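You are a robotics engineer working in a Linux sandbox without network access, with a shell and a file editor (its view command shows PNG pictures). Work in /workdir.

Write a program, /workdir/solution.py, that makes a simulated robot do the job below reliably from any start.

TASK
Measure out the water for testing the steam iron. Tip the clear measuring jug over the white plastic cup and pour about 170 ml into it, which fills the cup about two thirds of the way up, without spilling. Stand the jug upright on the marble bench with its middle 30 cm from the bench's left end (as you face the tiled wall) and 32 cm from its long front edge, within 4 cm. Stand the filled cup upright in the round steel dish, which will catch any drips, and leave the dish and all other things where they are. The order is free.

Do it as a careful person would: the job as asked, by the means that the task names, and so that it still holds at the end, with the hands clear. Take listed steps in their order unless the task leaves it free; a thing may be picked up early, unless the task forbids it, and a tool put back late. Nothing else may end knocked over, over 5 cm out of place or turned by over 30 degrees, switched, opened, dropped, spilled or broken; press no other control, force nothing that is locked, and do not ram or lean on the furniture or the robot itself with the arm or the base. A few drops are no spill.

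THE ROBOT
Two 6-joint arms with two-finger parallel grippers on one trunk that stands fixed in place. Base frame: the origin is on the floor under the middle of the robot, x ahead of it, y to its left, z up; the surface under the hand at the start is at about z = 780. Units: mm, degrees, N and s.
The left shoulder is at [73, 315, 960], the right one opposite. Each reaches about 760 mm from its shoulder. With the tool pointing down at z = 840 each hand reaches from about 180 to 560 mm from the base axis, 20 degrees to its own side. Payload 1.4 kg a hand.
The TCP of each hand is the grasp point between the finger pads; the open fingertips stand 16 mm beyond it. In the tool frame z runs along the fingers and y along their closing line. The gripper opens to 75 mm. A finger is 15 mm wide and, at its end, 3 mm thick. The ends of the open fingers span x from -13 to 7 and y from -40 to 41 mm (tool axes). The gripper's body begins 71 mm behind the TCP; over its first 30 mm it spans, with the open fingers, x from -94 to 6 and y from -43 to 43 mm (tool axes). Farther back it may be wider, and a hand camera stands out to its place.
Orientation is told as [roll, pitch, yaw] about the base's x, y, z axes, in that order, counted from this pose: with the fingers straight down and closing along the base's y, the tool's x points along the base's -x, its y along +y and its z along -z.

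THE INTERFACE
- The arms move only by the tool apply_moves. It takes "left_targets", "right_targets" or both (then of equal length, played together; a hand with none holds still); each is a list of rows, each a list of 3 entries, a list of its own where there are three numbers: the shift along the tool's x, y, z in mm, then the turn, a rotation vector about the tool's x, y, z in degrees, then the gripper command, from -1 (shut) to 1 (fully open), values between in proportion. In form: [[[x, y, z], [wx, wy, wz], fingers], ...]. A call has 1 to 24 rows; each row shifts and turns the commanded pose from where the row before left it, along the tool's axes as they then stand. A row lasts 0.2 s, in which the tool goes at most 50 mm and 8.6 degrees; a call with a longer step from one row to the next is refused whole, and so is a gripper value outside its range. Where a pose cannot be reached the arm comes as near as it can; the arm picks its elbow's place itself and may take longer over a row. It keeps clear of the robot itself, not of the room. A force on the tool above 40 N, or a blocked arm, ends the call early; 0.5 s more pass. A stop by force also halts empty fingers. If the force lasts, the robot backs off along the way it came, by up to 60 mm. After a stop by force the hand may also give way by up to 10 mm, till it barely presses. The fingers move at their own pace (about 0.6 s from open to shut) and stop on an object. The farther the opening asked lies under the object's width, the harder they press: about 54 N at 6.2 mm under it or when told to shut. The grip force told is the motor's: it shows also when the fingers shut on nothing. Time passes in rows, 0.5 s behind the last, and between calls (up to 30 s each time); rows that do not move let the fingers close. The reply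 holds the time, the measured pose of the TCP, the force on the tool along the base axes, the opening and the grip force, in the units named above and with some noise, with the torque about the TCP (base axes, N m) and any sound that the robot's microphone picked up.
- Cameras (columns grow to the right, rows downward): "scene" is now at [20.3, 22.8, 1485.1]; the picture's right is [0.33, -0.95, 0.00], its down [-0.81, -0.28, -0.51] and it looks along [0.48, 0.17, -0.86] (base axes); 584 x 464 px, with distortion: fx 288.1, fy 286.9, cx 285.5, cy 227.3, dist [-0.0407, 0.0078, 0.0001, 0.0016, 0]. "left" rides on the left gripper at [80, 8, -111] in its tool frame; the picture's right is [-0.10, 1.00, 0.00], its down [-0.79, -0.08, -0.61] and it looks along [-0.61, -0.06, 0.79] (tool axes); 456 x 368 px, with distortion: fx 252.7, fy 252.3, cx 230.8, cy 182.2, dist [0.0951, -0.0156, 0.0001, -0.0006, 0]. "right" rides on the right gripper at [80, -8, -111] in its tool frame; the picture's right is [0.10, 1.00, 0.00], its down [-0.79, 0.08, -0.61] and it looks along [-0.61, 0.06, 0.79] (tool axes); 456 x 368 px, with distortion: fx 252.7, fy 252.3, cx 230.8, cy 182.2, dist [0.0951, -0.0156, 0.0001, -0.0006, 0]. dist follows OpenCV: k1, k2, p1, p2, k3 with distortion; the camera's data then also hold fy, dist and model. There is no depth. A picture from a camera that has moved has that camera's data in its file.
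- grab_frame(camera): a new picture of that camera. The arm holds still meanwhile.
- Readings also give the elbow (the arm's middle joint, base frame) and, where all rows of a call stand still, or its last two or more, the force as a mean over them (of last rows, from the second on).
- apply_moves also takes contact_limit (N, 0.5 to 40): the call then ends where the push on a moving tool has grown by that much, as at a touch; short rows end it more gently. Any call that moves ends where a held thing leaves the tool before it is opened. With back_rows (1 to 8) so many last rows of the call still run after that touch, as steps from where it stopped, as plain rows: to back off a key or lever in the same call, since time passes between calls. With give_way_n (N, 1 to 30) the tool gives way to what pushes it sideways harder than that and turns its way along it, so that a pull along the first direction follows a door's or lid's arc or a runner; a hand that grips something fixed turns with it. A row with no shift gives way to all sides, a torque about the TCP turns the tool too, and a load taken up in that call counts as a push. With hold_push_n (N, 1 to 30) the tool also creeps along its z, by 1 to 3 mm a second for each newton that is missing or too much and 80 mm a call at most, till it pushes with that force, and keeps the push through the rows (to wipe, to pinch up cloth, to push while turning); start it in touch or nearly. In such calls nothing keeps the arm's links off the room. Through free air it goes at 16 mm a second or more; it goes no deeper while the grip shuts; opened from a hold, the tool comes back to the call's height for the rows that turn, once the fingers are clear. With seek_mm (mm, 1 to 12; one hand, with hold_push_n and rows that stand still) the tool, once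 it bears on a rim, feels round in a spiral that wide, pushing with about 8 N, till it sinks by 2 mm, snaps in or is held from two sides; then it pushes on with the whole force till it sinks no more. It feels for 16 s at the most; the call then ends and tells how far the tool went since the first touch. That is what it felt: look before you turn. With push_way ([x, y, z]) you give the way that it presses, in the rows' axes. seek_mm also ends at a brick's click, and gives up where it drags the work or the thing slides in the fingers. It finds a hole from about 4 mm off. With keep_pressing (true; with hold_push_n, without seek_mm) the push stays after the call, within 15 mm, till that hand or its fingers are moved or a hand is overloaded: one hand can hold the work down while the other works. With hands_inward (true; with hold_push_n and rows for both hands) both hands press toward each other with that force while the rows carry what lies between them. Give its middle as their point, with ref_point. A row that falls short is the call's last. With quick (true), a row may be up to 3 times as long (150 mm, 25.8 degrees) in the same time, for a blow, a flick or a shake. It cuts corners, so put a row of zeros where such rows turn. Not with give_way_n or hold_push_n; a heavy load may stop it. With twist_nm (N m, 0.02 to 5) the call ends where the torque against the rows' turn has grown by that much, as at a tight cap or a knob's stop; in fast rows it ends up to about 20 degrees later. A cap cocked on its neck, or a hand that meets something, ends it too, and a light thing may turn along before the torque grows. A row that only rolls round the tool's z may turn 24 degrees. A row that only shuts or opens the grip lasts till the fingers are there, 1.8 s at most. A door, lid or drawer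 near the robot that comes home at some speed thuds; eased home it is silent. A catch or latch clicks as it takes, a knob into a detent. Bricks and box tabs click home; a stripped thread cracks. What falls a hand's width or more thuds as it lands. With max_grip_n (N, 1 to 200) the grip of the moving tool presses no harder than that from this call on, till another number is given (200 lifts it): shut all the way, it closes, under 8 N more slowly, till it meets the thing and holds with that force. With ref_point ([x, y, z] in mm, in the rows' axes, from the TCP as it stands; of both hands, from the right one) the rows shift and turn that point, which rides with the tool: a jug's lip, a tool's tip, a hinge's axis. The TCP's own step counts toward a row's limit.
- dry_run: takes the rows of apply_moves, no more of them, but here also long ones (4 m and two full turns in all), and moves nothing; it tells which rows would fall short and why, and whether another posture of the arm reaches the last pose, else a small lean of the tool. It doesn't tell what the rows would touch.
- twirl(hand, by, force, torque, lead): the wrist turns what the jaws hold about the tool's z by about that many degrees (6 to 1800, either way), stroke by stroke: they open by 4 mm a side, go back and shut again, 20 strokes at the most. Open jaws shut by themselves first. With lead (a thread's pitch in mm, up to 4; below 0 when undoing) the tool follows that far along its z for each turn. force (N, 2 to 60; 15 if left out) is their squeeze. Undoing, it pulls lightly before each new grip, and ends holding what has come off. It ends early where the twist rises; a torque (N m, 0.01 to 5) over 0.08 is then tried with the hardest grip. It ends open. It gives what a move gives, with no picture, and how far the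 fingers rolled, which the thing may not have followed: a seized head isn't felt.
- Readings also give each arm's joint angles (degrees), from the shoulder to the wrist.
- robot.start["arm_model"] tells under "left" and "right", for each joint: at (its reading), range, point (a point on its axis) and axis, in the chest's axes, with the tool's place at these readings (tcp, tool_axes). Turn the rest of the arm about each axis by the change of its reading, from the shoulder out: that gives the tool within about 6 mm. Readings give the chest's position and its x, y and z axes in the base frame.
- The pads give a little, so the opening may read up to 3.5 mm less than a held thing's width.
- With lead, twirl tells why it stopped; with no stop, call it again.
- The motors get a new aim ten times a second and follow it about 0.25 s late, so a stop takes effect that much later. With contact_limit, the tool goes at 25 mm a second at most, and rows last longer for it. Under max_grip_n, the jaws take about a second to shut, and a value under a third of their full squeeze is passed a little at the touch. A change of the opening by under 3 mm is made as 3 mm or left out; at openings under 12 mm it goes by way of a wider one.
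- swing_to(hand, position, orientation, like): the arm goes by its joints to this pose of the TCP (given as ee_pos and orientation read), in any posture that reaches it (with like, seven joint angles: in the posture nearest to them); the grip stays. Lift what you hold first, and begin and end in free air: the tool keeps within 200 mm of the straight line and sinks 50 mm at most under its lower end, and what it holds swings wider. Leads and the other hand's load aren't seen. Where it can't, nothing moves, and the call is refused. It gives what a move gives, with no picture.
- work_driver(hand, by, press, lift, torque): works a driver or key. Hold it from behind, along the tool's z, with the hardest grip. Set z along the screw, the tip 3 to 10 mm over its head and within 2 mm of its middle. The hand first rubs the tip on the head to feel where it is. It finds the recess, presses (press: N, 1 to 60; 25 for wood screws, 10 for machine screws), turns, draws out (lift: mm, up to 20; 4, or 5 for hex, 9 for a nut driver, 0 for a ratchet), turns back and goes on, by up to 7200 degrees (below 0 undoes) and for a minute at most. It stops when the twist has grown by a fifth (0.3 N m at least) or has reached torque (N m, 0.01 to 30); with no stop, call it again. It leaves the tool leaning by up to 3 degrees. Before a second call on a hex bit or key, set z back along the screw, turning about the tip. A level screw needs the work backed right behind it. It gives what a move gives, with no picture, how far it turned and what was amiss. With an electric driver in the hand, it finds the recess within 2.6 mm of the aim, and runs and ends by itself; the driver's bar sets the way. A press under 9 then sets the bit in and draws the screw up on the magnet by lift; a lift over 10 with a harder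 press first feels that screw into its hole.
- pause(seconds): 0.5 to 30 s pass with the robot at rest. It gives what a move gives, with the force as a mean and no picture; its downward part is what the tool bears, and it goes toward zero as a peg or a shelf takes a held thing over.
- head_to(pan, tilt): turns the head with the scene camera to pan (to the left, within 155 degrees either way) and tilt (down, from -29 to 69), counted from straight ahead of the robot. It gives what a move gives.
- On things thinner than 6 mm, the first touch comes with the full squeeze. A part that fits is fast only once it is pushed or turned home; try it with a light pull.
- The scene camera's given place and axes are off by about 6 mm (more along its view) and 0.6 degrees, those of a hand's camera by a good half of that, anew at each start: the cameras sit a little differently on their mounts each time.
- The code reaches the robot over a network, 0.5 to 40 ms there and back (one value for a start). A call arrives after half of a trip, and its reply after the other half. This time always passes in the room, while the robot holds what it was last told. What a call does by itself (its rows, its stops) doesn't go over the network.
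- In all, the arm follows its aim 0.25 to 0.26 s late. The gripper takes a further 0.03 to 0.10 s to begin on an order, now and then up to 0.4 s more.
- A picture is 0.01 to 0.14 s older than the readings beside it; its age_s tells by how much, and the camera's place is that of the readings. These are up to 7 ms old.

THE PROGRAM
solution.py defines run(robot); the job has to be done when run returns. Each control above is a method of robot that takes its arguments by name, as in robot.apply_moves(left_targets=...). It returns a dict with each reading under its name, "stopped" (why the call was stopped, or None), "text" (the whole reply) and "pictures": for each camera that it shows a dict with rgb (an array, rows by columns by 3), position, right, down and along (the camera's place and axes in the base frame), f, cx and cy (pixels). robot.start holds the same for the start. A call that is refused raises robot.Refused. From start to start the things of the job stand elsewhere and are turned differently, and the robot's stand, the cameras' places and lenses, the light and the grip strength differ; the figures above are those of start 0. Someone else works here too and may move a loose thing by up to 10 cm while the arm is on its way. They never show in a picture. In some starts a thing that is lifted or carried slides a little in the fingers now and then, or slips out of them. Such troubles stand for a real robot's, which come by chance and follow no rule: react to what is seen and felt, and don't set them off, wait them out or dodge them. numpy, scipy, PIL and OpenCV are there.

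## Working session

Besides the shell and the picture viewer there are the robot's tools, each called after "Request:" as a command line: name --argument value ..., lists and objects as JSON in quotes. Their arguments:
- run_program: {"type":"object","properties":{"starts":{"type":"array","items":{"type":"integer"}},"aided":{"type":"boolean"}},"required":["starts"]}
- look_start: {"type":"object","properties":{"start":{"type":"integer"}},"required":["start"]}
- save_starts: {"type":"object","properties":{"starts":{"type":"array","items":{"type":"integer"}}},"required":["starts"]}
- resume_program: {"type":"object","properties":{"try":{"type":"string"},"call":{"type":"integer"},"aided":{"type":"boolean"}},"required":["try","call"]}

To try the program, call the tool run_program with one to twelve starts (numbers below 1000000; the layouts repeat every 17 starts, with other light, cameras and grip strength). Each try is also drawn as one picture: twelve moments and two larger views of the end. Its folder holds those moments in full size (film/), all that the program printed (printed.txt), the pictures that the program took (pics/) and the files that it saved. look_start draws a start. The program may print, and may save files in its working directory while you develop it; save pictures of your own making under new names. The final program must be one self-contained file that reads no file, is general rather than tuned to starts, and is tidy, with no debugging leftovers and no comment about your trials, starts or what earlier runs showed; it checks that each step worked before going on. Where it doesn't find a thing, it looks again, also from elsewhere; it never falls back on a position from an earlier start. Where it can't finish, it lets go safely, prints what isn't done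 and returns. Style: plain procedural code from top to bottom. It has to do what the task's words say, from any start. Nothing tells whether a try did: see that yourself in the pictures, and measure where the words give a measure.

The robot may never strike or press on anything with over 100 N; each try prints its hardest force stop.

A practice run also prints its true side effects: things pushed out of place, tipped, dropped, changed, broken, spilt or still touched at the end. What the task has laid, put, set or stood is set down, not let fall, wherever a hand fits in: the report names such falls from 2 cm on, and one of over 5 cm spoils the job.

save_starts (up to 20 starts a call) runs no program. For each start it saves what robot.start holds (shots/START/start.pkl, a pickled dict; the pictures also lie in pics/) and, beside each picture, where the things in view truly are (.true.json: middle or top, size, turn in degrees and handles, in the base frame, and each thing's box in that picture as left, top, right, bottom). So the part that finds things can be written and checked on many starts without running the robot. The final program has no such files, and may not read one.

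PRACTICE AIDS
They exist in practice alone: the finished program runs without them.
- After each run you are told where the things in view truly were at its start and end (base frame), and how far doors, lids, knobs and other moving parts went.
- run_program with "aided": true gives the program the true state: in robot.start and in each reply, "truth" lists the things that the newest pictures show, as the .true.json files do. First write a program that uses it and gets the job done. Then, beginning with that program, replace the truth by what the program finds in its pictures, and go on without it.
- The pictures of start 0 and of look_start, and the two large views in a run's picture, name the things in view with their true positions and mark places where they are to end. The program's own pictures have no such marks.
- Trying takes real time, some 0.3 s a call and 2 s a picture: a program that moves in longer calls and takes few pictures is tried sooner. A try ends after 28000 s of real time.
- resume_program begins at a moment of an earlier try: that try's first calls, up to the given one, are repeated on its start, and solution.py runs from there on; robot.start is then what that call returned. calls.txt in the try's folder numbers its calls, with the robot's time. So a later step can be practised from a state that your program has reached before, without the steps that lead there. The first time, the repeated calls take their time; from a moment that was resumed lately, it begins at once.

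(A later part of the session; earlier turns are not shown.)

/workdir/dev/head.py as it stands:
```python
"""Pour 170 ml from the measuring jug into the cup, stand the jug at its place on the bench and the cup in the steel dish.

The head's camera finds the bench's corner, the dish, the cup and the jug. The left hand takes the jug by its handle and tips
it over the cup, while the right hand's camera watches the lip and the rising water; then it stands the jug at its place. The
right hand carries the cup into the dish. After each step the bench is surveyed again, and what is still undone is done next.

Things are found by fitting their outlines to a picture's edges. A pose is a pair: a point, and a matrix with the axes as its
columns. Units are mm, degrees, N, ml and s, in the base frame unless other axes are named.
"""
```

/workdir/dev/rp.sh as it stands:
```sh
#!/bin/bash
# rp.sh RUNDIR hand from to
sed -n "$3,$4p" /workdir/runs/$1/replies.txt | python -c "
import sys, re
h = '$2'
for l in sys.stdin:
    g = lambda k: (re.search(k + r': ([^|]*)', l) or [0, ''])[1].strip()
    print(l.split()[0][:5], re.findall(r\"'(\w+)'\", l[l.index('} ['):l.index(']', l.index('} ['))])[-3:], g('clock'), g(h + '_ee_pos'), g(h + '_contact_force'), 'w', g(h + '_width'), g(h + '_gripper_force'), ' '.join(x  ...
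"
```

```bash
cd /workdir/dev; for s in 73 79; do grep -v "^scan" ../runs/065_start$s/dbg.txt | grep -B3 -A2 ANCHOR | cut -c1-150; n=$(grep -n "'follow', 'bear'" ../runs/065_start$s/replies.txt | head -1 | cut -d: -f1); ./rp.sh 065_start$s left $((n-5)) $((n+1)); done
```

```text
174.5 l touched [548.4 138.3 862.2] e [ 2.7 -0.3  4.7] [-0.2 -0.5  0.2] trim [-0.  -0.1 -0.4 -1.4  0.   0.1] w 9.70
175.9 l lowered [547.1 141.  861.1] e [1.4 2.4 3.6] [ 1.8 -2.  -0.1] trim [-0. -0. -0. -0.  0.  0.] w 9.70
TRUE [[595.0, 205.0, 853.0], -126.0, 1] slid False
ANCHOR left [ 4.4 -4.2  3.2 -1.5 -5.3  1. ]
jug off [3.8 4.  0. ] cup off [ 90.5 217.    0. ]
[0.65 0.65 0.65 0.65] [0.65 0.65 0.65 0.65] close 80.00 0.65 [ -2.3   4.4 -15.5] [ 2.1 -0.7  0. ] None
swing ['lower_jug', 'bear', 'swing_to'] 175.9 [547.1, 141.0, 861.1] [-4.9, -0.7, 2.3] w 9.7 59.0 
apply ['withdraw', 'set_fingers', 'send'] 177.7 [546.5, 140.1, 860.9] [-0.4, 0.8, 0.2] w 37.5 0.1  left hand out of reach, approached as far as the arm can: row 1 (row 1: the arm can't take that pose from this posture; short by 0.0 mm and 3.0 degrees) 
apply ['withdraw', 'follow', 'send'] 180.4 [493.9, 178.4, 864.6] [2.7, -0.1, -0.3] w 37.5 0.1 
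apply ['travel', 'follow', 'send'] 185.8 [342.6, 488.3, 1031.5] [1.0, -0.7, -1.5] w 37.5 0.0 
apply ['travel', 'follow', 'send'] 189.5 [96.1, 518.9, 1009.5] [0.2, -0.2, 1.4] w 37.5 0.1 
swing ['follow', 'bear', 'swing_to'] 190.3 [101.7, 521.9, 1012.0] [-0.9, -3.0, -3.9] w 37.5 0.1 
head_ ['_run_code', 'run', 'survey'] 191.4 [101.4, 522.1, 1012.1] [0.2, -1.6, -0.8] w 37.5 0.0 
126.5 l touched [621.1  71.1 864.2] e [ 5.1 -0.4 11.8] [-0.8 -1.5  0.4] trim [-0.  -0.1 -0.5 -1.3  0.4  0.1] w 9.70
128.0 l lowered [621.7  72.2 863.8] e [5.7 0.7 9.6] [ 1.3 -2.6  0.7] trim [-0. -0. -0. -0.  0.  0.] w 9.70
TRUE [[658.0, 148.0, 854.0], -109.0, 1] slid False
ANCHOR left [ 6.9 -5.9  5.   0.1 -6.3  2.6]
jug off [11.5  3.6  0. ] cup off [-93.6 254.    0. ]
[0.66 0.66 0.39 0.39] [0.66 0.66 0.39 0.66] close 80.00 0.66 [18.3  5.7 -4.7] [-0.3  4.1  9.8] None
swing ['lower_jug', 'bear', 'swing_to'] 128.0 [621.7, 72.2, 863.8] [1.2, -2.3, 0.6] w 9.7 51.9 
apply ['withdraw', 'set_fingers', 'send'] 129.4 [621.7, 71.9, 864.1] [0.4, -1.7, 0.6] w 37.6 0.1  left hand out of reach, approached as far as the arm can: row 1 (row 1: the arm can't take that pose from this posture; short by 0.0 mm and 3.0 degrees) 
apply ['withdraw', 'follow', 'send'] 132.1 [554.9, 96.8, 856.2] [-0.5, 0.5, 0.0] w 37.6 0.0 
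apply ['travel', 'follow', 'send'] 137.6 [410.7, 468.0, 1038.8] [2.9, 0.8, 0.2] w 37.6 0.2 
apply ['travel', 'follow', 'send'] 141.5 [87.5, 506.6, 1004.0] [-1.5, 0.6, 0.6] w 37.6 0.1 
swing ['follow', 'bear', 'swing_to'] 142.3 [100.4, 514.6, 1014.5] [-1.8, -1.9, -1.3] w 37.6 0.2 
head_ ['_run_code', 'run', 'survey'] 143.3 [100.7, 514.6, 1014.3] [-0.6, -1.6, -1.9] w 37.6 0.0 
```

```bash
cd /workdir/dev; ls; cat mk.sh; wc -l head.py core.py plan.py see.py job.py dbg.py
```

```text
a1.py
a2.py
a3.py
a4.py
base.py
cal.py
cal2.py
core.py
counter
d1.py
d2.py
dbg.py
e1.py
e10.py
e11.py
e12.py
e13.py
e14.py
e15.py
e16.py
e2.py
e3.py
e4.py
e5.py
e6.py
e7.py
e8.py
e9.py
ed.py
ex.py
fit0.py
head.py
job.py
lay.py
marg.py
mk.sh
mont.py
old
oldcam.py
patch.py
pj.py
plan.py
plan0.py
plan1.py
plan2.py
plan3.py
plan4.py
pr.sh
rp.sh
s1.py
sc.py
see.py
shape.py
shape2.py
show.sh
sm.sh
sv.py
t.py
tr.py
vis.py
vis0.py
wl.py
#!/bin/bash
# mk.sh [final]
cd /workdir/dev
if [ "$1" = final ]; then cat head.py core.py plan.py see.py job.py | grep -v '#dbg$' > ../solution.py
else cat core.py plan.py see.py dbg.py job.py > ../solution.py; fi
python -m py_compile ../solution.py && wc -l ../solution.py
    9 head.py
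  249 core.py
  325 plan.py
  274 see.py
  432 job.py
   35 dbg.py
 1324 total
```

```bash
cd /workdir/dev; cat head.py core.py
```

```text
"""Pour 170 ml from the measuring jug into the cup, stand the jug at its place on the bench and the cup in the steel dish.

The head's camera finds the bench's corner, the dish, the cup and the jug. The left hand takes the jug by its handle and tips
it over the cup, while the right hand's camera watches the lip and the rising water; then it stands the jug at its place. The
right hand carries the cup into the dish. After each step the bench is surveyed again, and what is still undone is done next.

Things are found by fitting their outlines to a picture's edges. A pose is a pair: a point, and a matrix with the axes as its
columns. Units are mm, degrees, N, ml and s, in the base frame unless other axes are named.
"""
import itertools
import time

import numpy as np
import cv2
from scipy.spatial.transform import Rotation, Slerp

UP = np.array([0.0, 0.0, 1.0])
DOWNWARD = np.diag([-1.0, 1.0, -1.0])
HANDS = ('left', 'right')
RANDOM = np.random.default_rng(0)

# The arms: link lengths (mm), joint limits (degrees), stiffness (N m / rad) and friction (degrees).
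ARM_BASE = {'left': np.array([60.0, 300.0, 960.0]), 'right': np.array([60.0, -300.0, 960.0])}
SHOULDER, UPPER_ARM, FOREARM, WRIST, HAND, HAND_OFFSET, ELBOW_ZERO = 20.0, 264.0, 252.2, 74.0, 166.3, 43.8, 13.8
JOINT_LOW = np.array([-148.0, -68.0, 28.0, -88.0, -88.0, -118.0])
JOINT_HIGH = np.array([148.0, 118.0, 175.0, 88.0, 88.0, 118.0])
STIFFNESS = np.array([80.0, 80.0, 80.0, 11.5, 11.0, 11.0])
FRICTION = np.array([0.2, 0.4, 0.3, 0.3, 0.25, 0.3])
LOAD_FRICTION = 0.2
CAMERA_IN_TOOL = {'left': np.array([80.0, 8.0, -111.0]), 'right': np.array([80.0, -8.0, -111.0])}


class Trouble(Exception):
    """A step did not work."""


# ---------------------------------------------------------------- geometry

def turn(axis, degrees):
    axis = np.asarray(axis, float)
    return Rotation.from_rotvec(axis / np.linalg.norm(axis) * np.radians(degrees)).as_matrix()


def way(degrees):
    """The level unit vector with this heading."""
    return np.array([np.cos(np.radians(degrees)), np.sin(np.radians(degrees)), 0.0])


def heading(vector):
    return float(np.degrees(np.arctan2(vector[1], vector[0])))


def wrap(degrees):
    return (degrees + 180.0) % 360.0 - 180.0


def flat(vector):
    return float(np.hypot(vector[0], vector[1]))


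def tool_axes(toward, lean):
    """The tool leaning from straight down toward a heading, its camera underneath."""
    return turn(UP, toward) @ turn([0, 1, 0], -lean) @ DOWNWARD


def ease(t):
    t = np.clip(t, 0.0, 1.0)
    return t * t * (3.0 - 2.0 * t)


# ---------------------------------------------------------------- arm model

def joints_for(hand, point, axes):
    """The joint angles for a tool pose, and the room left to the nearest limit (below 0: out of reach)."""
    along, side = axes[:, 2], axes[:, 0]
    wrist = point - HAND * along - HAND_OFFSET * side - ARM_BASE[hand]
    swing = heading(wrist)
    out, across = way(swing), way(swing + 90.0)
    pitch = np.arctan2(-along[2], along @ out)
    r, z = flat(wrist) - SHOULDER - WRIST * np.cos(pitch), wrist[2] + WRIST * np.sin(pitch)
    span = np.hypot(r, z)
    d = np.clip(span, 30.0, UPPER_ARM + FOREARM - 1e-6)
    lift = np.arctan2(z, r) + np.arccos((UPPER_ARM ** 2 + d ** 2 - FOREARM ** 2) / (2 * UPPER_ARM * d))
    bend = np.pi - np.arccos((UPPER_ARM ** 2 + FOREARM ** 2 - d ** 2) / (2 * UPPER_ARM * FOREARM))
    unrolled = -(np.sin(pitch) * out + np.cos(pitch) * UP)
    roll = np.arctan2(np.cross(unrolled, side) @ along, unrolled @ side)
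    q = np.array([swing, 90.0 - np.degrees(lift), np.degrees(bend) + ELBOW_ZERO, np.degrees(pitch + lift - bend) - ELBOW_ZERO,
                  np.degrees(np.arcsin(np.clip(along @ across, -1, 1))), np.degrees(roll)])
    return q, min(np.min(q - JOINT_LOW), np.min(JOINT_HIGH - q), (UPPER_ARM + FOREARM - span) / 2.0)


def arm_chain(hand, q):
    """The tool pose at these joint angles, and a point on each joint with its axis."""
    out, across = way(q[0]), way(q[0] + 90.0)
    lift = np.radians(90.0 - q[1])
    fore = lift - np.radians(q[2] - ELBOW_ZERO)
    pitch, side_turn, roll = np.radians(q[3] + ELBOW_ZERO) - fore, np.radians(q[4]), np.radians(q[5])
    shoulder = ARM_BASE[hand] + SHOULDER * out
    elbow = shoulder + UPPER_ARM * (np.cos(lift) * out + np.sin(lift) * UP)
    cuff = elbow + FOREARM * (np.cos(fore) * out + np.sin(fore) * UP)
    forward, unrolled = np.cos(pitch) * out - np.sin(pitch) * UP, -(np.sin(pitch) * out + np.cos(pitch) * UP)
    wrist = cuff + WRIST * forward
    along = np.cos(side_turn) * forward + np.sin(side_turn) * across
    side = np.cos(roll) * unrolled + np.sin(roll) * np.cross(along, unrolled)
    points = np.array([ARM_BASE[hand], shoulder, elbow, cuff, wrist, wrist])
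    point = wrist + HAND * along + HAND_OFFSET * side
    axes = np.column_stack([side, np.cross(along, side), along])
    return point, axes, points, np.array([UP, across, across, across, -unrolled, along])


def command_for(hand, q):
    """The tool pose to ask for at these joint angles, kept a little inside their range."""
    return arm_chain(hand, np.clip(q, JOINT_LOW + 3.0, JOINT_HIGH - 3.0))[:2]


def sag(hand, q, weight, centre):
    """How far each joint yields to a weight whose centre is given in the tool's axes."""
    point, axes, points, joint_axes = arm_chain(hand, q)
    torque = np.sum(joint_axes * np.cross(point + axes @ centre - points, -weight * UP), axis=1) / 1000.0
    return np.degrees(torque / STIFFNESS)


# ---------------------------------------------------------------- moving

def read_pose(reading, hand):
    axes = Rotation.from_euler('xyz', reading[hand + '_orientation'], degrees=True).as_matrix() @ DOWNWARD
    return np.array(reading[hand + '_ee_pos'], float), axes


def new_arm(robot, hand):
    """What is kept about an arm: its last reading, the pose meant, the pose commanded and what it bears."""
    pose = read_pose(robot.start, hand)
    return {'robot': robot, 'hand': hand, 'reading': robot.start, 'pose': pose, 'aim': pose, 'opening': 75.0,
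            'trim': np.zeros(6), 'drag': np.zeros(6), 'offset': np.zeros(3),
            'weight': 0.0, 'centre': np.zeros(3), 'grip': None, 'slid': False, 'side': 1}


def measured(arm):
    return read_pose(arm['reading'], arm['hand'])


def send(arm, aims, **options):
    """Play commanded poses, one a row. Gives the reason if the robot stopped early."""
    rows, reached = [], []
    point, axes = arm['aim']
    fingers = float(np.clip(arm['opening'] / 37.5 - 1.0, -1.0, 1.0))
    for next_point, next_axes in aims:
        shift, spin = next_point - point, Rotation.from_matrix(axes.T @ next_axes).as_rotvec()
        parts = int(max(np.linalg.norm(shift) / 48.0, np.degrees(np.linalg.norm(spin)) / 8.3)) + 1
        for _ in range(parts):
            rows.append([(axes.T @ shift / parts).tolist(), np.degrees(spin / parts).tolist(), fingers])
            point, axes = point + shift / parts, axes @ Rotation.from_rotvec(spin / parts).as_matrix()
            reached.append((point, axes))
    for first in range(0, len(rows), 24):
        arm['reading'] = arm['robot'].apply_moves(**{arm['hand'] + '_targets': rows[first:first + 24]}, **options)
        arm['aim'] = reached[min(first + 24, len(rows)) - 1]
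        if arm['reading']['stopped']:
            return arm['reading']['stopped']
    return None


def swing_to(arm, aim):
    """Command a pose outright, by the joints. Gives the reason if the robot stopped early."""
    angles = Rotation.from_matrix(aim[1] @ DOWNWARD).as_euler('xyz', degrees=True)
    arm['reading'] = arm['robot'].swing_to(hand=arm['hand'], position=aim[0].tolist(), orientation=angles.tolist(),
                                           like=arm['reading'][arm['hand'] + '_joint angles'])
    arm['aim'] = aim
    return arm['reading']['stopped']


def width(arm):
    return arm['reading'][arm['hand'] + '_width']


def holds(arm):
    """Whether the thing that the hand has taken is still between its fingers."""
    return arm['grip'] is not None and width(arm) > arm['grip'] / 2.0


def check(arm, stopped):
    """After a move: where the held thing has shifted, feel again whether it is still held; report a loss or a stop of the arm."""
    if arm['grip'] is not None and abs(width(arm) - arm['grip']) > 0.8 + arm['grip'] / 70.0 and not arm['slid']:
        note('WIDTH', arm['grip'], width(arm), arm['reading'][arm['hand'] + '_gripper_force'], measured(arm)[0] - arm['pose'][0])  #dbg
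        arm['slid'], arm['reading'] = True, arm['robot'].pause(seconds=0.6)
        note('  then', width(arm), arm['reading'][arm['hand'] + '_gripper_force'], measured(arm)[0] - arm['pose'][0])  #dbg
    lost = arm['grip'] is not None and not holds(arm)
    if lost:
        arm['grip'], arm['weight'], arm['trim'] = None, 0.0, np.zeros(6)
    if lost or stopped:
        arm['pose'] = measured(arm)
        q = joints_for(arm['hand'], *arm['pose'])[0]
        swing_to(arm, command_for(arm['hand'], q - sag(arm['hand'], q, arm['weight'], arm['centre'])))
        raise Trouble('the %s hand %s' % (arm['hand'], 'lost its hold' if lost else 'was stopped: ' + stopped))


def follow(arm, poses, learn=True):
    """Lead the tool through poses, one a row, allowing for sag and friction."""
    hand = arm['hand']
    last = joints_for(hand, *measured(arm))[0]
    drag, aims = np.zeros(6), []
    for pose in poses:
        q = joints_for(hand, *pose)[0]
        moving = np.abs(q - last) > 0.12
        drag[moving], last[moving] = np.sign(q - last)[moving], q[moving]
        yields = sag(hand, q, arm['weight'], arm['centre'])
        rest = q - yields + arm['trim']
        aims.append(command_for(hand, rest + drag * (FRICTION + LOAD_FRICTION * np.abs(yields))))
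    arm['pose'] = poses[-1]
    check(arm, send(arm, aims + [aims[-1], command_for(hand, rest)]))
    if learn and np.abs(joints_for(hand, *measured(arm))[0] - joints_for(hand, *command_for(hand, q))[0]).max() > 5.0:
        note('ANCHOR', hand, joints_for(hand, *measured(arm))[0] - q)  #dbg
        bear(arm, poses[-1], False)
    elif learn:
        arm['trim'] = np.clip(arm['trim'] + 0.7 * np.abs(drag) * (q - joints_for(hand, *measured(arm))[0]), -3.0, 3.0)


def bear(arm, pose, learn=True):
    """Swing the arm by its joints to a pose near by, allowing for sag and friction; this suits a heavy load."""
    hand = arm['hand']
    q = joints_for(hand, *pose)[0]
    step = q - joints_for(hand, *arm['pose'])[0]
    arm['drag'] = np.where(np.abs(step) > 0.12, np.sign(step), arm['drag'])
    yields = sag(hand, q, arm['weight'], arm['centre'])
    slack = 0.4 * (FRICTION + LOAD_FRICTION * np.abs(yields))
    stopped = swing_to(arm, command_for(hand, q - yields + arm['trim'] + arm['drag'] * slack))
    arm['pose'] = pose
    check(arm, stopped)
    if learn:
        miss = q - joints_for(hand, *measured(arm))[0]
        arm['trim'] = np.clip(arm['trim'] + 0.5 * (miss - np.clip(miss, -slack, slack)), -4.0, 4.0)


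def line(start, end, speed=25.0, spin=5.0):
    """Poses on a straight line, eased at both ends; speed and spin are a row's mean step."""
    rotvec = Rotation.from_matrix(start[1].T @ end[1]).as_rotvec()
    count = int(max(np.linalg.norm(end[0] - start[0]) / speed, np.degrees(np.linalg.norm(rotvec)) / spin)) + 1
    return [(start[0] + t * (end[0] - start[0]), start[1] @ Rotation.from_rotvec(t * rotvec).as_matrix())
            for t in ease(np.arange(1, count + 1) / count)]


def arc(hand, start, end):
    """Poses on the way that the joints take when they all turn evenly."""
    first, last = joints_for(hand, *start)[0], joints_for(hand, *end)[0]
    count = int(np.abs(last - first).max() / 4.5) + 1
    return [arm_chain(hand, first + t * (last - first))[:2] for t in ease(np.arange(1, count + 1) / count)]


def glide(arm, pose, speed):
    """Go straight to a pose, and correct until the readings agree with it."""
    follow(arm, line(arm['pose'], pose, speed))
    for _ in range(3):
        if np.linalg.norm(measured(arm)[0] - pose[0]) > 2.0:
            follow(arm, [pose])


def set_fingers(arm, opening, **options):
    arm['opening'] = opening
    send(arm, [arm['aim']] * 5, **options)
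```

```bash
cd /workdir/dev; cat job.py
```

```text
# ---------------------------------------------------------------- the job

WANTED, SHORT, AFTER_FLOW = 170.0, 150.0, 0.35
GOAL_FROM_END, GOAL_FROM_FRONT = 300.0, 320.0
JUG_OPENING, JUG_SLIDE = 38.0, 35.0
CUP_OPENING, CUP_WEIGHT, CUP_LIFT, CUP_HOP = 75.0, 1.9, 30.0, 94.0
# Where the left arm waits (swing, reach) and how far the head turns, in each further look at the bench.
LOOKS = ((80.0, 230.0, 0.0), (-35.0, 480.0, 0.0), (80.0, 230.0, -20.0), (-35.0, 480.0, 20.0), (130.0, 400.0, 15.0))


def cup_volume(level):
    return np.pi * np.mean(cup_inside(np.linspace(CUP_FLOOR, level, 20)) ** 2) * max(level - CUP_FLOOR, 0.0) / 1000.0


def jug_weight(level):
    return 1.05 + 9.81e-6 * np.pi * (jug_radius(level / 2.0) - JUG_WALL) ** 2 * (level - JUG_FLOOR)


def jug_level(weight):
    levels = np.linspace(JUG_FLOOR, LIP[2], 30)
    return float(np.interp(weight, jug_weight(levels), levels))


def pouring_onset(level):
    """The tilt at which the water reaches the jug's lip."""
    return np.degrees(np.arctan2(LIP[2] - level, JUG_TOP))


def travel(arm, goal, things):
    if np.linalg.norm(arm['pose'][0] - goal[0]) > 1.0:
        follow(arm, plan_travel(arm['hand'], arm['pose'], goal, things))


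def park(arm, scene, swing=80.0, reach=230.0):
    """Take the empty hand out of the way, high enough to pass over the jug wherever it may stand."""
    anywhere = [0.0, 0.0, 2000.0, BENCH_Z + LIP[2], 0.0]
    travel(arm, parked(arm['hand'], swing if arm['hand'] == 'left' else -swing, reach), np.vstack([obstacles(scene), anywhere]))


def scene_picture(robot):
    return study(robot.grab_frame(camera='scene')['pictures']['scene'])


def bench_places(scene, name):
    """Where a thing may stand: on the bench, clear of the things that are easier to find, or, the cup, on the floor of the dish."""
    deep, along = np.meshgrid(np.arange(20.0, 520.0, 7.0), np.arange(20.0, 1100.0, 7.0))
    places = scene['corner'] + np.outer(deep, way(scene['depth'])) + np.outer(along, way(scene['depth'] - 90.0))
    apart = {other: np.linalg.norm(places - scene.get(other, np.inf), axis=1) for other in ('dish', 'cup')}
    if name == 'cup':
        return np.vstack([places[apart['dish'] > DISH_TOP + CUP_FOOT], places[apart['dish'] < DISH_TOP - CUP_TOP] + DISH_FLOOR * UP])
    if name == 'jug':
        return places[(apart['dish'] > DISH_TOP + JUG_FOOT - 10.0) & (apart['cup'] > CUP_TOP + JUG_FOOT - 10.0)]
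    return places


def locate(picture, scene, name, to_beat=0.0):
    """Note where a thing stands if the head's picture shows it better than before. Gives how well: 1 or more is well enough."""
    fits = [scan(picture, name, bench_places(scene, name), scene['level']),
            name in scene and in_place(picture, name, scene[name], scene['level'])]
    note('scan', name, [found and (found['foot'], round(found['score'], 2), found['level'] and round(found['level'])) for found in fits])  #dbg
    if not any(fits):
        return to_beat
    found = best_of(filter(None, fits))
    if found['score'] / SURE[name] > to_beat:
        scene[name] = np.array([*found['foot'][:2], BENCH_Z + DISH_FLOOR * (found['foot'][2] > BENCH_Z + DISH_FLOOR / 2.0)])
        scene['level'] = np.clip(found['level'] or scene['level'], 20.0, 105.0)
    return max(found['score'] / SURE[name], to_beat)


def survey(arms, scene):
    """Find the bench, the dish, the cup and the jug with the head's camera, looking again past the arm where one is hidden."""
    robot, seen, pictures = arms['left']['robot'], {'dish': 0.0, 'cup': 0.0, 'jug': 0.0}, []
    pan, tilt = robot.start['head pan, tilt']
    park(arms['right'], scene)
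    for swing, reach, aside in LOOKS:
        park(arms['left'], scene, swing, reach)
        robot.head_to(pan=pan + aside, tilt=tilt)
        pictures.append(scene_picture(robot))
        if 'corner' not in scene:
            scene.update(find_bench(pictures[-1]))
        while 'corner' in scene and pictures:
            picture = pictures.pop(0)
            seen = {name: well if well >= 1.0 else locate(picture, scene, name, well) for name, well in seen.items()}
        if min(seen.values()) >= 1.0:
            break
    park(arms['left'], scene)
    if not min(seen.values()):
        raise Trouble('the %s was not seen' % (min(seen, key=seen.get) if 'corner' in scene else 'bench'))


def glance(robot, scene):
    """Before the jug is carried past them: see whether someone has moved the dish or the cup."""
    picture, fresh = scene_picture(robot), dict(scene)
    for name in ('dish', 'cup'):
        if locate(picture, fresh, name) and 12.0 < flat(fresh[name] - scene[name]) < 130.0:
            note('MOVED', name, fresh[name] - scene[name])  #dbg
            scene[name] = fresh[name]


def close_in(arm, outline, seen, hold, stages):
    """Lead the open hand to its hold on a thing (a pose in the thing's axes), fitting the thing anew at each stage."""
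    for back, spread, enough in stages:
        glide(arm, drawn_back((seen['foot'] + seen['axes'] @ hold[0], seen['axes'] @ hold[1]), back), 9.0)
        picture = hand_picture(arm)
        last = seen  #dbg
        finder = search if back == stages[0][0] else fit
        seen = best_of([finder(picture, outline, seen['foot'], seen['axes'], spread, seen['level'], 24, 600) for _ in range(2)])
        note('close', back, round(seen['score'], 2), (seen['foot'] - last['foot']) @ arm['pose'][1], rv(seen['axes'], last['axes']), seen['level'])  #dbg
        if seen['score'] < enough:
            raise Trouble('the %s hand does not see clearly what it is to take' % arm['hand'])
    glide(arm, (seen['foot'] + seen['axes'] @ hold[0], seen['axes'] @ hold[1]), 6.0)
    return seen


def grasp(arm, least, most, force):
    """Shut the fingers on a thing whose width lies between these bounds."""
    set_fingers(arm, 0.0, max_grip_n=force)
    rep(arm, 'grasp')  #dbg
    if not least < width(arm) < most:
        raise Trouble('the %s hand has not got a proper hold' % arm['hand'])
    arm['grip'], arm['slid'] = width(arm), False


def withdraw(arm, opening):
    """Open the hand and draw it straight back from the thing that it was at."""
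    arm['grip'], arm['weight'] = None, 0.0
    if arm['opening'] != opening:
        set_fingers(arm, opening)
    follow(arm, line(arm['pose'], raised(drawn_back(arm['pose'], 65.0), 10.0), 8.0))


def camera_offset(foot, surveyed):
    """How far the hand finds a thing from where the head's camera had it; the same is to be expected of other places."""
    offset = foot - surveyed
    return offset if flat(offset) < 30.0 else offset * UP


def lift_jug(left, scene):
    """Take up the jug's weight by degrees, and raise it a little."""
    foot, spout = left['pose'][0] - jug_axes(scene['spout'], 0.0) @ GRIP_POINT, scene['spout']
    left['centre'] = jug_load_centre(left['side'])
    for rise, share in ((0.0, 0.5), (8.0, 1.0), (24.0, 1.0), (JUG_LIFT, 1.0), (JUG_LIFT, 1.0)):
        left['weight'] = share * jug_weight(scene['level'])
        bear(left, holding((foot + rise * UP, spout, 0.0), left['side'], share * GRIP_FLEX), rise > 10.0)
        if left['slid']:
            raise Trouble('the jug has slid in the fingers')
    rep(left, 'lifted')  #dbg


def carry(arms, end, scene):
    """Carry the jug to a pose. Once it has slid down in the fingers, it is not tipped any more, and the hand goes on higher."""
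    left = arms['left']
    start = held_jug((left['pose'][0] - left['offset'], left['pose'][1]), left['side'])
    other_arm = arm_balls('right', arms['right']['pose'])
    for point, axes in plan_carry(start, end, left['side'], left['weight'], obstacles(scene, 'cup', 'dish'), other_arm):
        bear(left, (point + left['offset'] + JUG_SLIDE * left['slid'] * UP, axes))
        note('%.0f' % (measured(left)[0] - left['pose'][0])[2], end=' ')  #dbg
        if left['slid'] and end[2]:
            raise Trouble('the jug has slid in the fingers')
    note(WHY['carry'])  #dbg


def lower_jug(left, bench):
    """Lower the jug until the bench (at this height, as the arm reads it) bears it, and hand its weight over by degrees."""
    left['robot'].grab_frame(camera='left')  #dbg
    foot, spout, _ = held_jug(left['pose'], left['side'])
    weight = left['weight']
    while foot[2] > bench and measured(left)[0][2] < left['pose'][0][2] + 22.0:
        foot[2] = max(foot[2] - 14.0, bench)
        bear(left, holding((foot, spout, 0.0), left['side']), False)
    foot[2] += max(measured(left)[0][2] - left['pose'][0][2] - 10.0, 0.0)
    rep(left, 'touched')  #dbg
    for share in (0.5, 0.0):
        left['weight'], left['trim'] = share * weight, share * left['trim']
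        bear(left, holding((foot, spout, 0.0), left['side'], share * GRIP_FLEX), False)
    rep(left, 'lowered')  #dbg
    left['robot'].grab_frame(camera='left')  #dbg
    note('TRUE', TRUTH.get(NAMES['jug']) and [TRUTH[NAMES['jug']][k] for k in ('centre', 'yaw', 'tilt')], 'slid', left['slid'])  #dbg


def find_cup(arm, scene):
    """A picture of a hand's camera that looks down into the cup, and the cup's pose in it."""
    picture = hand_picture(arm)
    cup = search(picture, near_cup_outline, scene['cup'], np.eye(3), [13, 13, 10, 3, 3, 0, 0])
    note('watch', round(cup['score'], 2), cup['foot'] - scene['cup'], rv(cup['axes'], np.eye(3)), 'onset', pouring_onset(scene['level']))  #dbg
    if cup['score'] < 0.43 or flat(cup['foot'] - scene['cup']) > 45.0:
        raise Trouble('the cup is not seen where it stood')
    return picture, cup


def set_watch(arms, scene):
    """Bring the right camera to where it sees into the cup. Gives the spout's heading for pouring, and the cup as seen from there."""
    right = arms['right']
    glance(right['robot'], scene)
    spout, watch = plan_pour(scene, arms['left']['side'], jug_weight(scene['level']), pouring_onset(scene['level']))
    right['opening'] = 4.0
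    travel(right, watch, obstacles(scene, 'cup', 'dish', 'jug'))
    return spout, find_cup(right, scene)[1]


def watch_cup(right, cup):
    picture = hand_picture(right)
    cup = fit(picture, near_cup_outline, cup['foot'], cup['axes'], [3, 3, 0.5, 0, 0, 0, 0], None, 15, 300)
    if cup['score'] < 0.36:
        raise Trouble('the cup is not seen where it stood')
    return picture, cup


def tip(left, hold, jug):
    axes = jug_axes(jug[1], jug[2])
    bear(left, (jug[0] + axes @ hold['point'], axes @ hold['axes']))


def mend_hold(left, hold, picture, cup, place, trust, finder=fit):
    """Fit the held jug beside the cup, and mend the hold (the tool's pose in the jug's axes) by what is seen. Gives whether it was."""
    point, axes = measured(left)
    upright = cup['axes'] @ axes @ hold['axes'].T
    foot = cup['foot'] + cup['axes'] @ (point - place) - upright @ hold['point']
    spread = [13, 13, 13, 3.5, 3.5, 4, 0] if finder is search else [5, 5, 5, 1.5, 1.5, 1.5, 0]
    seen = best_of([finder(picture, jug_outline, foot, upright, spread, None, 21, 400) for _ in range(2 if trust == 1.0 else 1)])
    note('   jug %.2f cup %.2f' % (seen['score'], cup['score']), end=' ')  #dbg
    if seen['score'] < 0.28:
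        return False
    lip = place + (seen['foot'] + seen['axes'] @ LIP - cup['foot']) @ cup['axes']
    note('lip', (lip - place - CUP_HEIGHT * UP) @ turn(UP, heading(upright[:, 0])), 'rot', rv(seen['axes'], upright) @ turn(UP, heading(upright[:, 0])), end=' ')  #dbg
    if trust == 1.0:
        hold['axes'] = seen['axes'].T @ cup['axes'] @ axes
    miss = hold['axes'] @ axes.T @ (point - lip) + LIP - hold['point']
    hold['point'] = hold['point'] + max(trust, 1.0 - 8.0 / (np.linalg.norm(miss) + 1e-9)) * miss
    return True


def pour(arms, scene, spout, cup):
    """Tip the jug over the cup while the right camera watches its lip and the rising water."""
    left, right, onset = arms['left'], arms['right'], pouring_onset(scene['level'])
    weight, tilt, near, unseen = left['weight'], onset - 17.0, 0.0, 0
    carry(arms, pouring(scene['cup'], spout, tilt, near), scene)
    place = scene['cup'] + left['offset']
    hold = {'point': GRIP_POINT, 'axes': holding((place, 0.0, 0.0), left['side'])[1]}
    try:
        for short, nearer, finder in ((17.0, 0.0, search), (14.0, 0.5, fit), (11.5, 0.9, fit), (8.5, 1.0, fit), (6.0, 1.0, fit)):
            picture, cup = watch_cup(right, cup)
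            if left['slid'] or not mend_hold(left, hold, picture, cup, place, 1.0, finder):
                raise Trouble('the jug is not where it should be beside the cup')
            tilt, near = onset - short, nearer
            note('')  #dbg
            tip(left, hold, pouring(place, spout, tilt, near))
        volumes, clocks = [cup_volume(waterline(picture, cup))] * 2, [left['reading']['clock'] - 1.0] * 2
        while tilt < onset + (18.0 if volumes[-1] > volumes[0] + 45.0 else 9.0):
            picture, cup = watch_cup(right, cup)
            volumes.append(max(cup_volume(waterline(picture, cup)), volumes[-1]))
            clocks.append(left['reading']['clock'])
            rate = np.clip((volumes[-1] - volumes[-3]) / (clocks[-1] - clocks[-3]), 1.0, 30.0)
            note('t %.1f tilt %.1f meas %.1f vol %.0f rate %.0f' % (clocks[-1], tilt, np.degrees(np.arccos((measured(left)[1] @ hold['axes'].T)[2, 2])), volumes[-1], rate), end=' ')  #dbg
            scene['poured'], left['weight'] = volumes[-1], weight - 0.00981 * (volumes[-1] - volumes[0])
            time_left = (WANTED - volumes[-1]) / rate - AFTER_FLOW
            if time_left < clocks[-1] - clocks[-2]:
                note('sleep %.2f' % time_left, end=' ')  #dbg
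                time.sleep(max(time_left, 0.0))
                break
            unseen = 0 if mend_hold(left, hold, picture, cup, place, 0.3) else unseen + 1
            note('')  #dbg
            if left['slid'] or unseen > 3:
                raise Trouble('the jug is not where it should be over the cup')
            tilt += np.interp(volumes[-1], [40.0, 110.0], [1.4, 0.35])
            tip(left, hold, pouring(place, spout, tilt))
    finally:
        for back, most in ((7.0, 1.0), (14.0, 0.6), (40.0, 0.0)):
            if holds(left):
                tip(left, hold, pouring(place, spout, max(tilt - back, onset - 17.0), min(near, most)))
        left['offset'] = left['offset'] + max(hold['point'][2] - GRIP_POINT[2], 0.0) * UP
    picture, cup = watch_cup(right, cup)
    scene['poured'] = cup_volume(waterline(picture, cup))
    note('\nPOURED vol %.0f' % scene['poured'], 'cup', round(cup['score'], 2), 'hold', hold['point'] - GRIP_POINT, 'offset', place - scene['cup'])  #dbg


def find_handle(left, scene):
    """The jug's pose as the left camera sees it from above; notes which way its spout points."""
    left['opening'] = JUG_OPENING
    travel(left, plan_look('left', scene['jug'] + 80.0 * UP, scene), obstacles(scene, 'cup', 'dish', 'jug'))
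    picture = hand_picture(left)
    seen = fit_handle(picture, search(picture, body_outline, scene['jug'], np.eye(3), [13, 13, 10, 3, 3, 0, 5], scene['level']))
    note('over', round(seen['score'], 2), seen['foot'] - scene['jug'], heading(seen['axes'][:, 0]), seen['level'])  #dbg
    if seen['score'] < 0.4 or flat(seen['foot'] - scene['jug']) > 55.0:
        raise Trouble('the jug is not seen where it stood')
    scene['spout'] = heading(seen['axes'][:, 0])
    return dict(seen, foot=(scene['jug'] + seen['foot']) / 2.0, axes=jug_axes(scene['spout'], 0.0))


def serve_jug(arms, scene):
    """Take the jug by its handle, fill the cup if it is still short of water, and stand the jug at its place."""
    left = arms['left']
    seen = find_handle(left, scene)
    side = left['side'] = plan_side(scene)
    grip = holding((seen['foot'], scene['spout'], 0.0), side, 0.0)
    back = standoff('left', grip)
    travel(left, drawn_back(grip, back), obstacles(scene, 'cup', 'dish', 'jug'))
    try:
        seen = close_in(left, jug_outline, seen, holding((np.zeros(3), 0.0, 0.0), side, 0.0),
                        ((back, [10, 10, 10, 3, 3, 2.5, 2], 0.37), (42.0, [4, 4, 4, 1.5, 1.5, 1.5, 1], 0.32)))
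        grasp(left, 7.0, 14.0, 200.0)
        scene['level'], scene['spout'] = seen['level'], heading(seen['axes'][:, 0])
        left['offset'] = camera_offset(left['pose'][0] - jug_axes(scene['spout'], 0.0) @ GRIP_POINT, scene['jug'])
        bench, watched = BENCH_Z + left['offset'][2], scene['poured'] < SHORT and set_watch(arms, scene)
        try:
            lift_jug(left, scene)
            try:
                if watched:
                    pour(arms, scene, *watched)
            finally:
                if holds(left):
                    scene['level'] = jug_level(left['weight'])
                    park(arms['right'], scene)
                    glance(left['robot'], scene)
                    scene['jug'], scene['spout'], _ = plan_stand(scene, side, left['weight'])
                    carry(arms, (scene['jug'] + JUG_LIFT * UP, scene['spout'], 0.0), scene)
        finally:
            if holds(left):
                lower_jug(left, bench)
    finally:
        withdraw(left, JUG_OPENING)


def check_dish(robot, scene):
    """Where the head's camera sees the dish past the arm, it must not have been moved."""
    fresh = dict(scene)
    locate(scene_picture(robot), fresh, 'dish')
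    if flat(fresh['dish'] - scene['dish']) > 12.0:
        raise Trouble('the dish has been moved')


def move_cup(right, pose, speed):
    follow(right, line(right['pose'], pose, speed))
    rep(right, 'cup moved')  #dbg
    if right['slid']:
        raise Trouble('the cup has slid in the fingers')


def cross_rim(right, scene, beside, inside):
    """From beside the dish to over its middle, so high that the cup clears the rim even if it slides down to its own."""
    check_dish(right['robot'], scene)
    move_cup(right, raised(beside, CUP_HOP), 11.0)
    glide(right, raised(inside, CUP_HOP - DISH_FLOOR), 18.0)
    if flat(measured(right)[0] - inside[0]) > 22.0:
        raise Trouble('the dish is out of reach')
    check_dish(right['robot'], scene)


def lower_cup(right, pose):
    """Set the cup down from above, where the tool holds it in this pose; one that has slid lands early, so that is felt for."""
    height = right['pose'][0][2] - pose[0][2]
    glide(right, raised(pose, height), 18.0)
    while height > -3.0 and not (right['slid'] and measured(right)[0][2] > right['pose'][0][2] + 8.0):
        height = max(min(height - 12.0, 42.0), -3.0) if right['slid'] or height > 50.0 else -3.0
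        follow(right, line(right['pose'], raised(pose, height), 8.0 if height > 40.0 else 6.0), False)
        rep(right, 'cup down %.0f' % height)  #dbg
    right['weight'] = 0.0
    follow(right, [right['pose']], False)


def serve_cup(arms, scene):
    """Take the filled cup by its sides, carry it low over the bench to the dish, and stand it in there."""
    right = arms['right']
    lean, take, put = plan_cup(scene)
    right['opening'] = CUP_OPENING
    back = standoff('right', cup_pose(scene['cup'], take, lean))
    travel(right, cup_pose(scene['cup'], take, lean, back), obstacles(scene, 'cup', 'dish', 'jug'))
    try:
        close_in(right, cup_outline, {'foot': scene['cup'], 'axes': np.eye(3), 'level': None}, cup_pose(np.zeros(3), take, lean),
                 ((back, [13, 13, 10, 3, 3, 0, 0], 0.42), (45.0, [4, 4, 4, 1.5, 1.5, 0, 0], 0.38),
                  (24.0, [2.5, 2.5, 2.5, 1, 1, 0, 0], 0.3)))
        grasp(right, 60.0, 73.0, 12.0)
        right['weight'], down = CUP_WEIGHT, right['pose']
        inside = cup_pose(scene['dish'] + DISH_FLOOR * UP + camera_offset(down[0], cup_pose(scene['cup'], take, lean)[0]), put, lean)
        try:
            move_cup(right, raised(down, CUP_LIFT), 7.0)
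            check_dish(right['robot'], scene)
            down = beside_dish(down, raised(inside, -DISH_FLOOR), scene)
            move_cup(right, raised(down, CUP_LIFT), 18.0)
            cross_rim(right, scene, down, inside)
            down, scene['cup'] = inside, scene['dish'] + DISH_FLOOR * UP
        finally:
            scene['cup fell'] = not holds(right)
            if holds(right):
                lower_cup(right, down)
    finally:
        withdraw(right, CUP_OPENING)


def check_cup(arms, scene):
    """Look how much water is left in a cup that has slipped out of the fingers."""
    arm = arms[min(HANDS, key=lambda hand: flat(scene['cup'] - ARM_BASE[hand]))]
    arm['opening'] = 4.0
    travel(arm, plan_look(arm['hand'], scene['cup'] + CUP_HEIGHT * UP, scene), obstacles(scene, 'cup', 'dish', 'jug'))
    picture, cup = find_cup(arm, scene)
    scene['poured'], scene['cup fell'] = cup_volume(waterline(picture, cup)), False
    note('LEFT IN CUP', scene['poured'])  #dbg


def still_to_do(scene):
    """What the last survey and the last look into the cup show to be undone, each with the step that does it."""
    surveyed = all(name in scene for name in OUTLINES)
    undone = []
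    if scene['cup fell']:
        undone.append(('the cup may have lost water', check_cup))
    if scene['poured'] < SHORT:
        undone.append(('the cup is not filled', serve_jug))
    if not surveyed or flat(scene['jug'] - JUG_MIDDLE * way(scene['spout']) - scene['goal']) > 25.0:
        undone.append(('the jug does not stand at its place', serve_jug))
    if not surveyed or flat(scene['cup'] - scene['dish']) > DISH_TOP - CUP_FOOT:
        undone.append(('the cup does not stand in the dish', serve_cup))
    return undone


def run(robot):
    robot = spy(robot)  #dbg
    arms = {hand: new_arm(robot, hand) for hand in HANDS}
    scene = {'poured': 0.0, 'level': USUAL_LEVEL, 'spout': 0.0, 'cup fell': False}
    for rounds_left in range(10, -1, -1):
        try:
            survey(arms, scene)
            note('jug off', scene['jug'] - JUG_MIDDLE * way(scene['spout']) - scene['goal'], 'cup off', scene['cup'] - scene['dish'])  #dbg
            if not still_to_do(scene) or not rounds_left:
                break
            still_to_do(scene)[0][1](arms, scene)
        except (Trouble, robot.Refused) as trouble:
            print('A step did not work:', trouble)
    for what, _ in still_to_do(scene):
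        print('Not done:', what)
    finish()  #dbg
```

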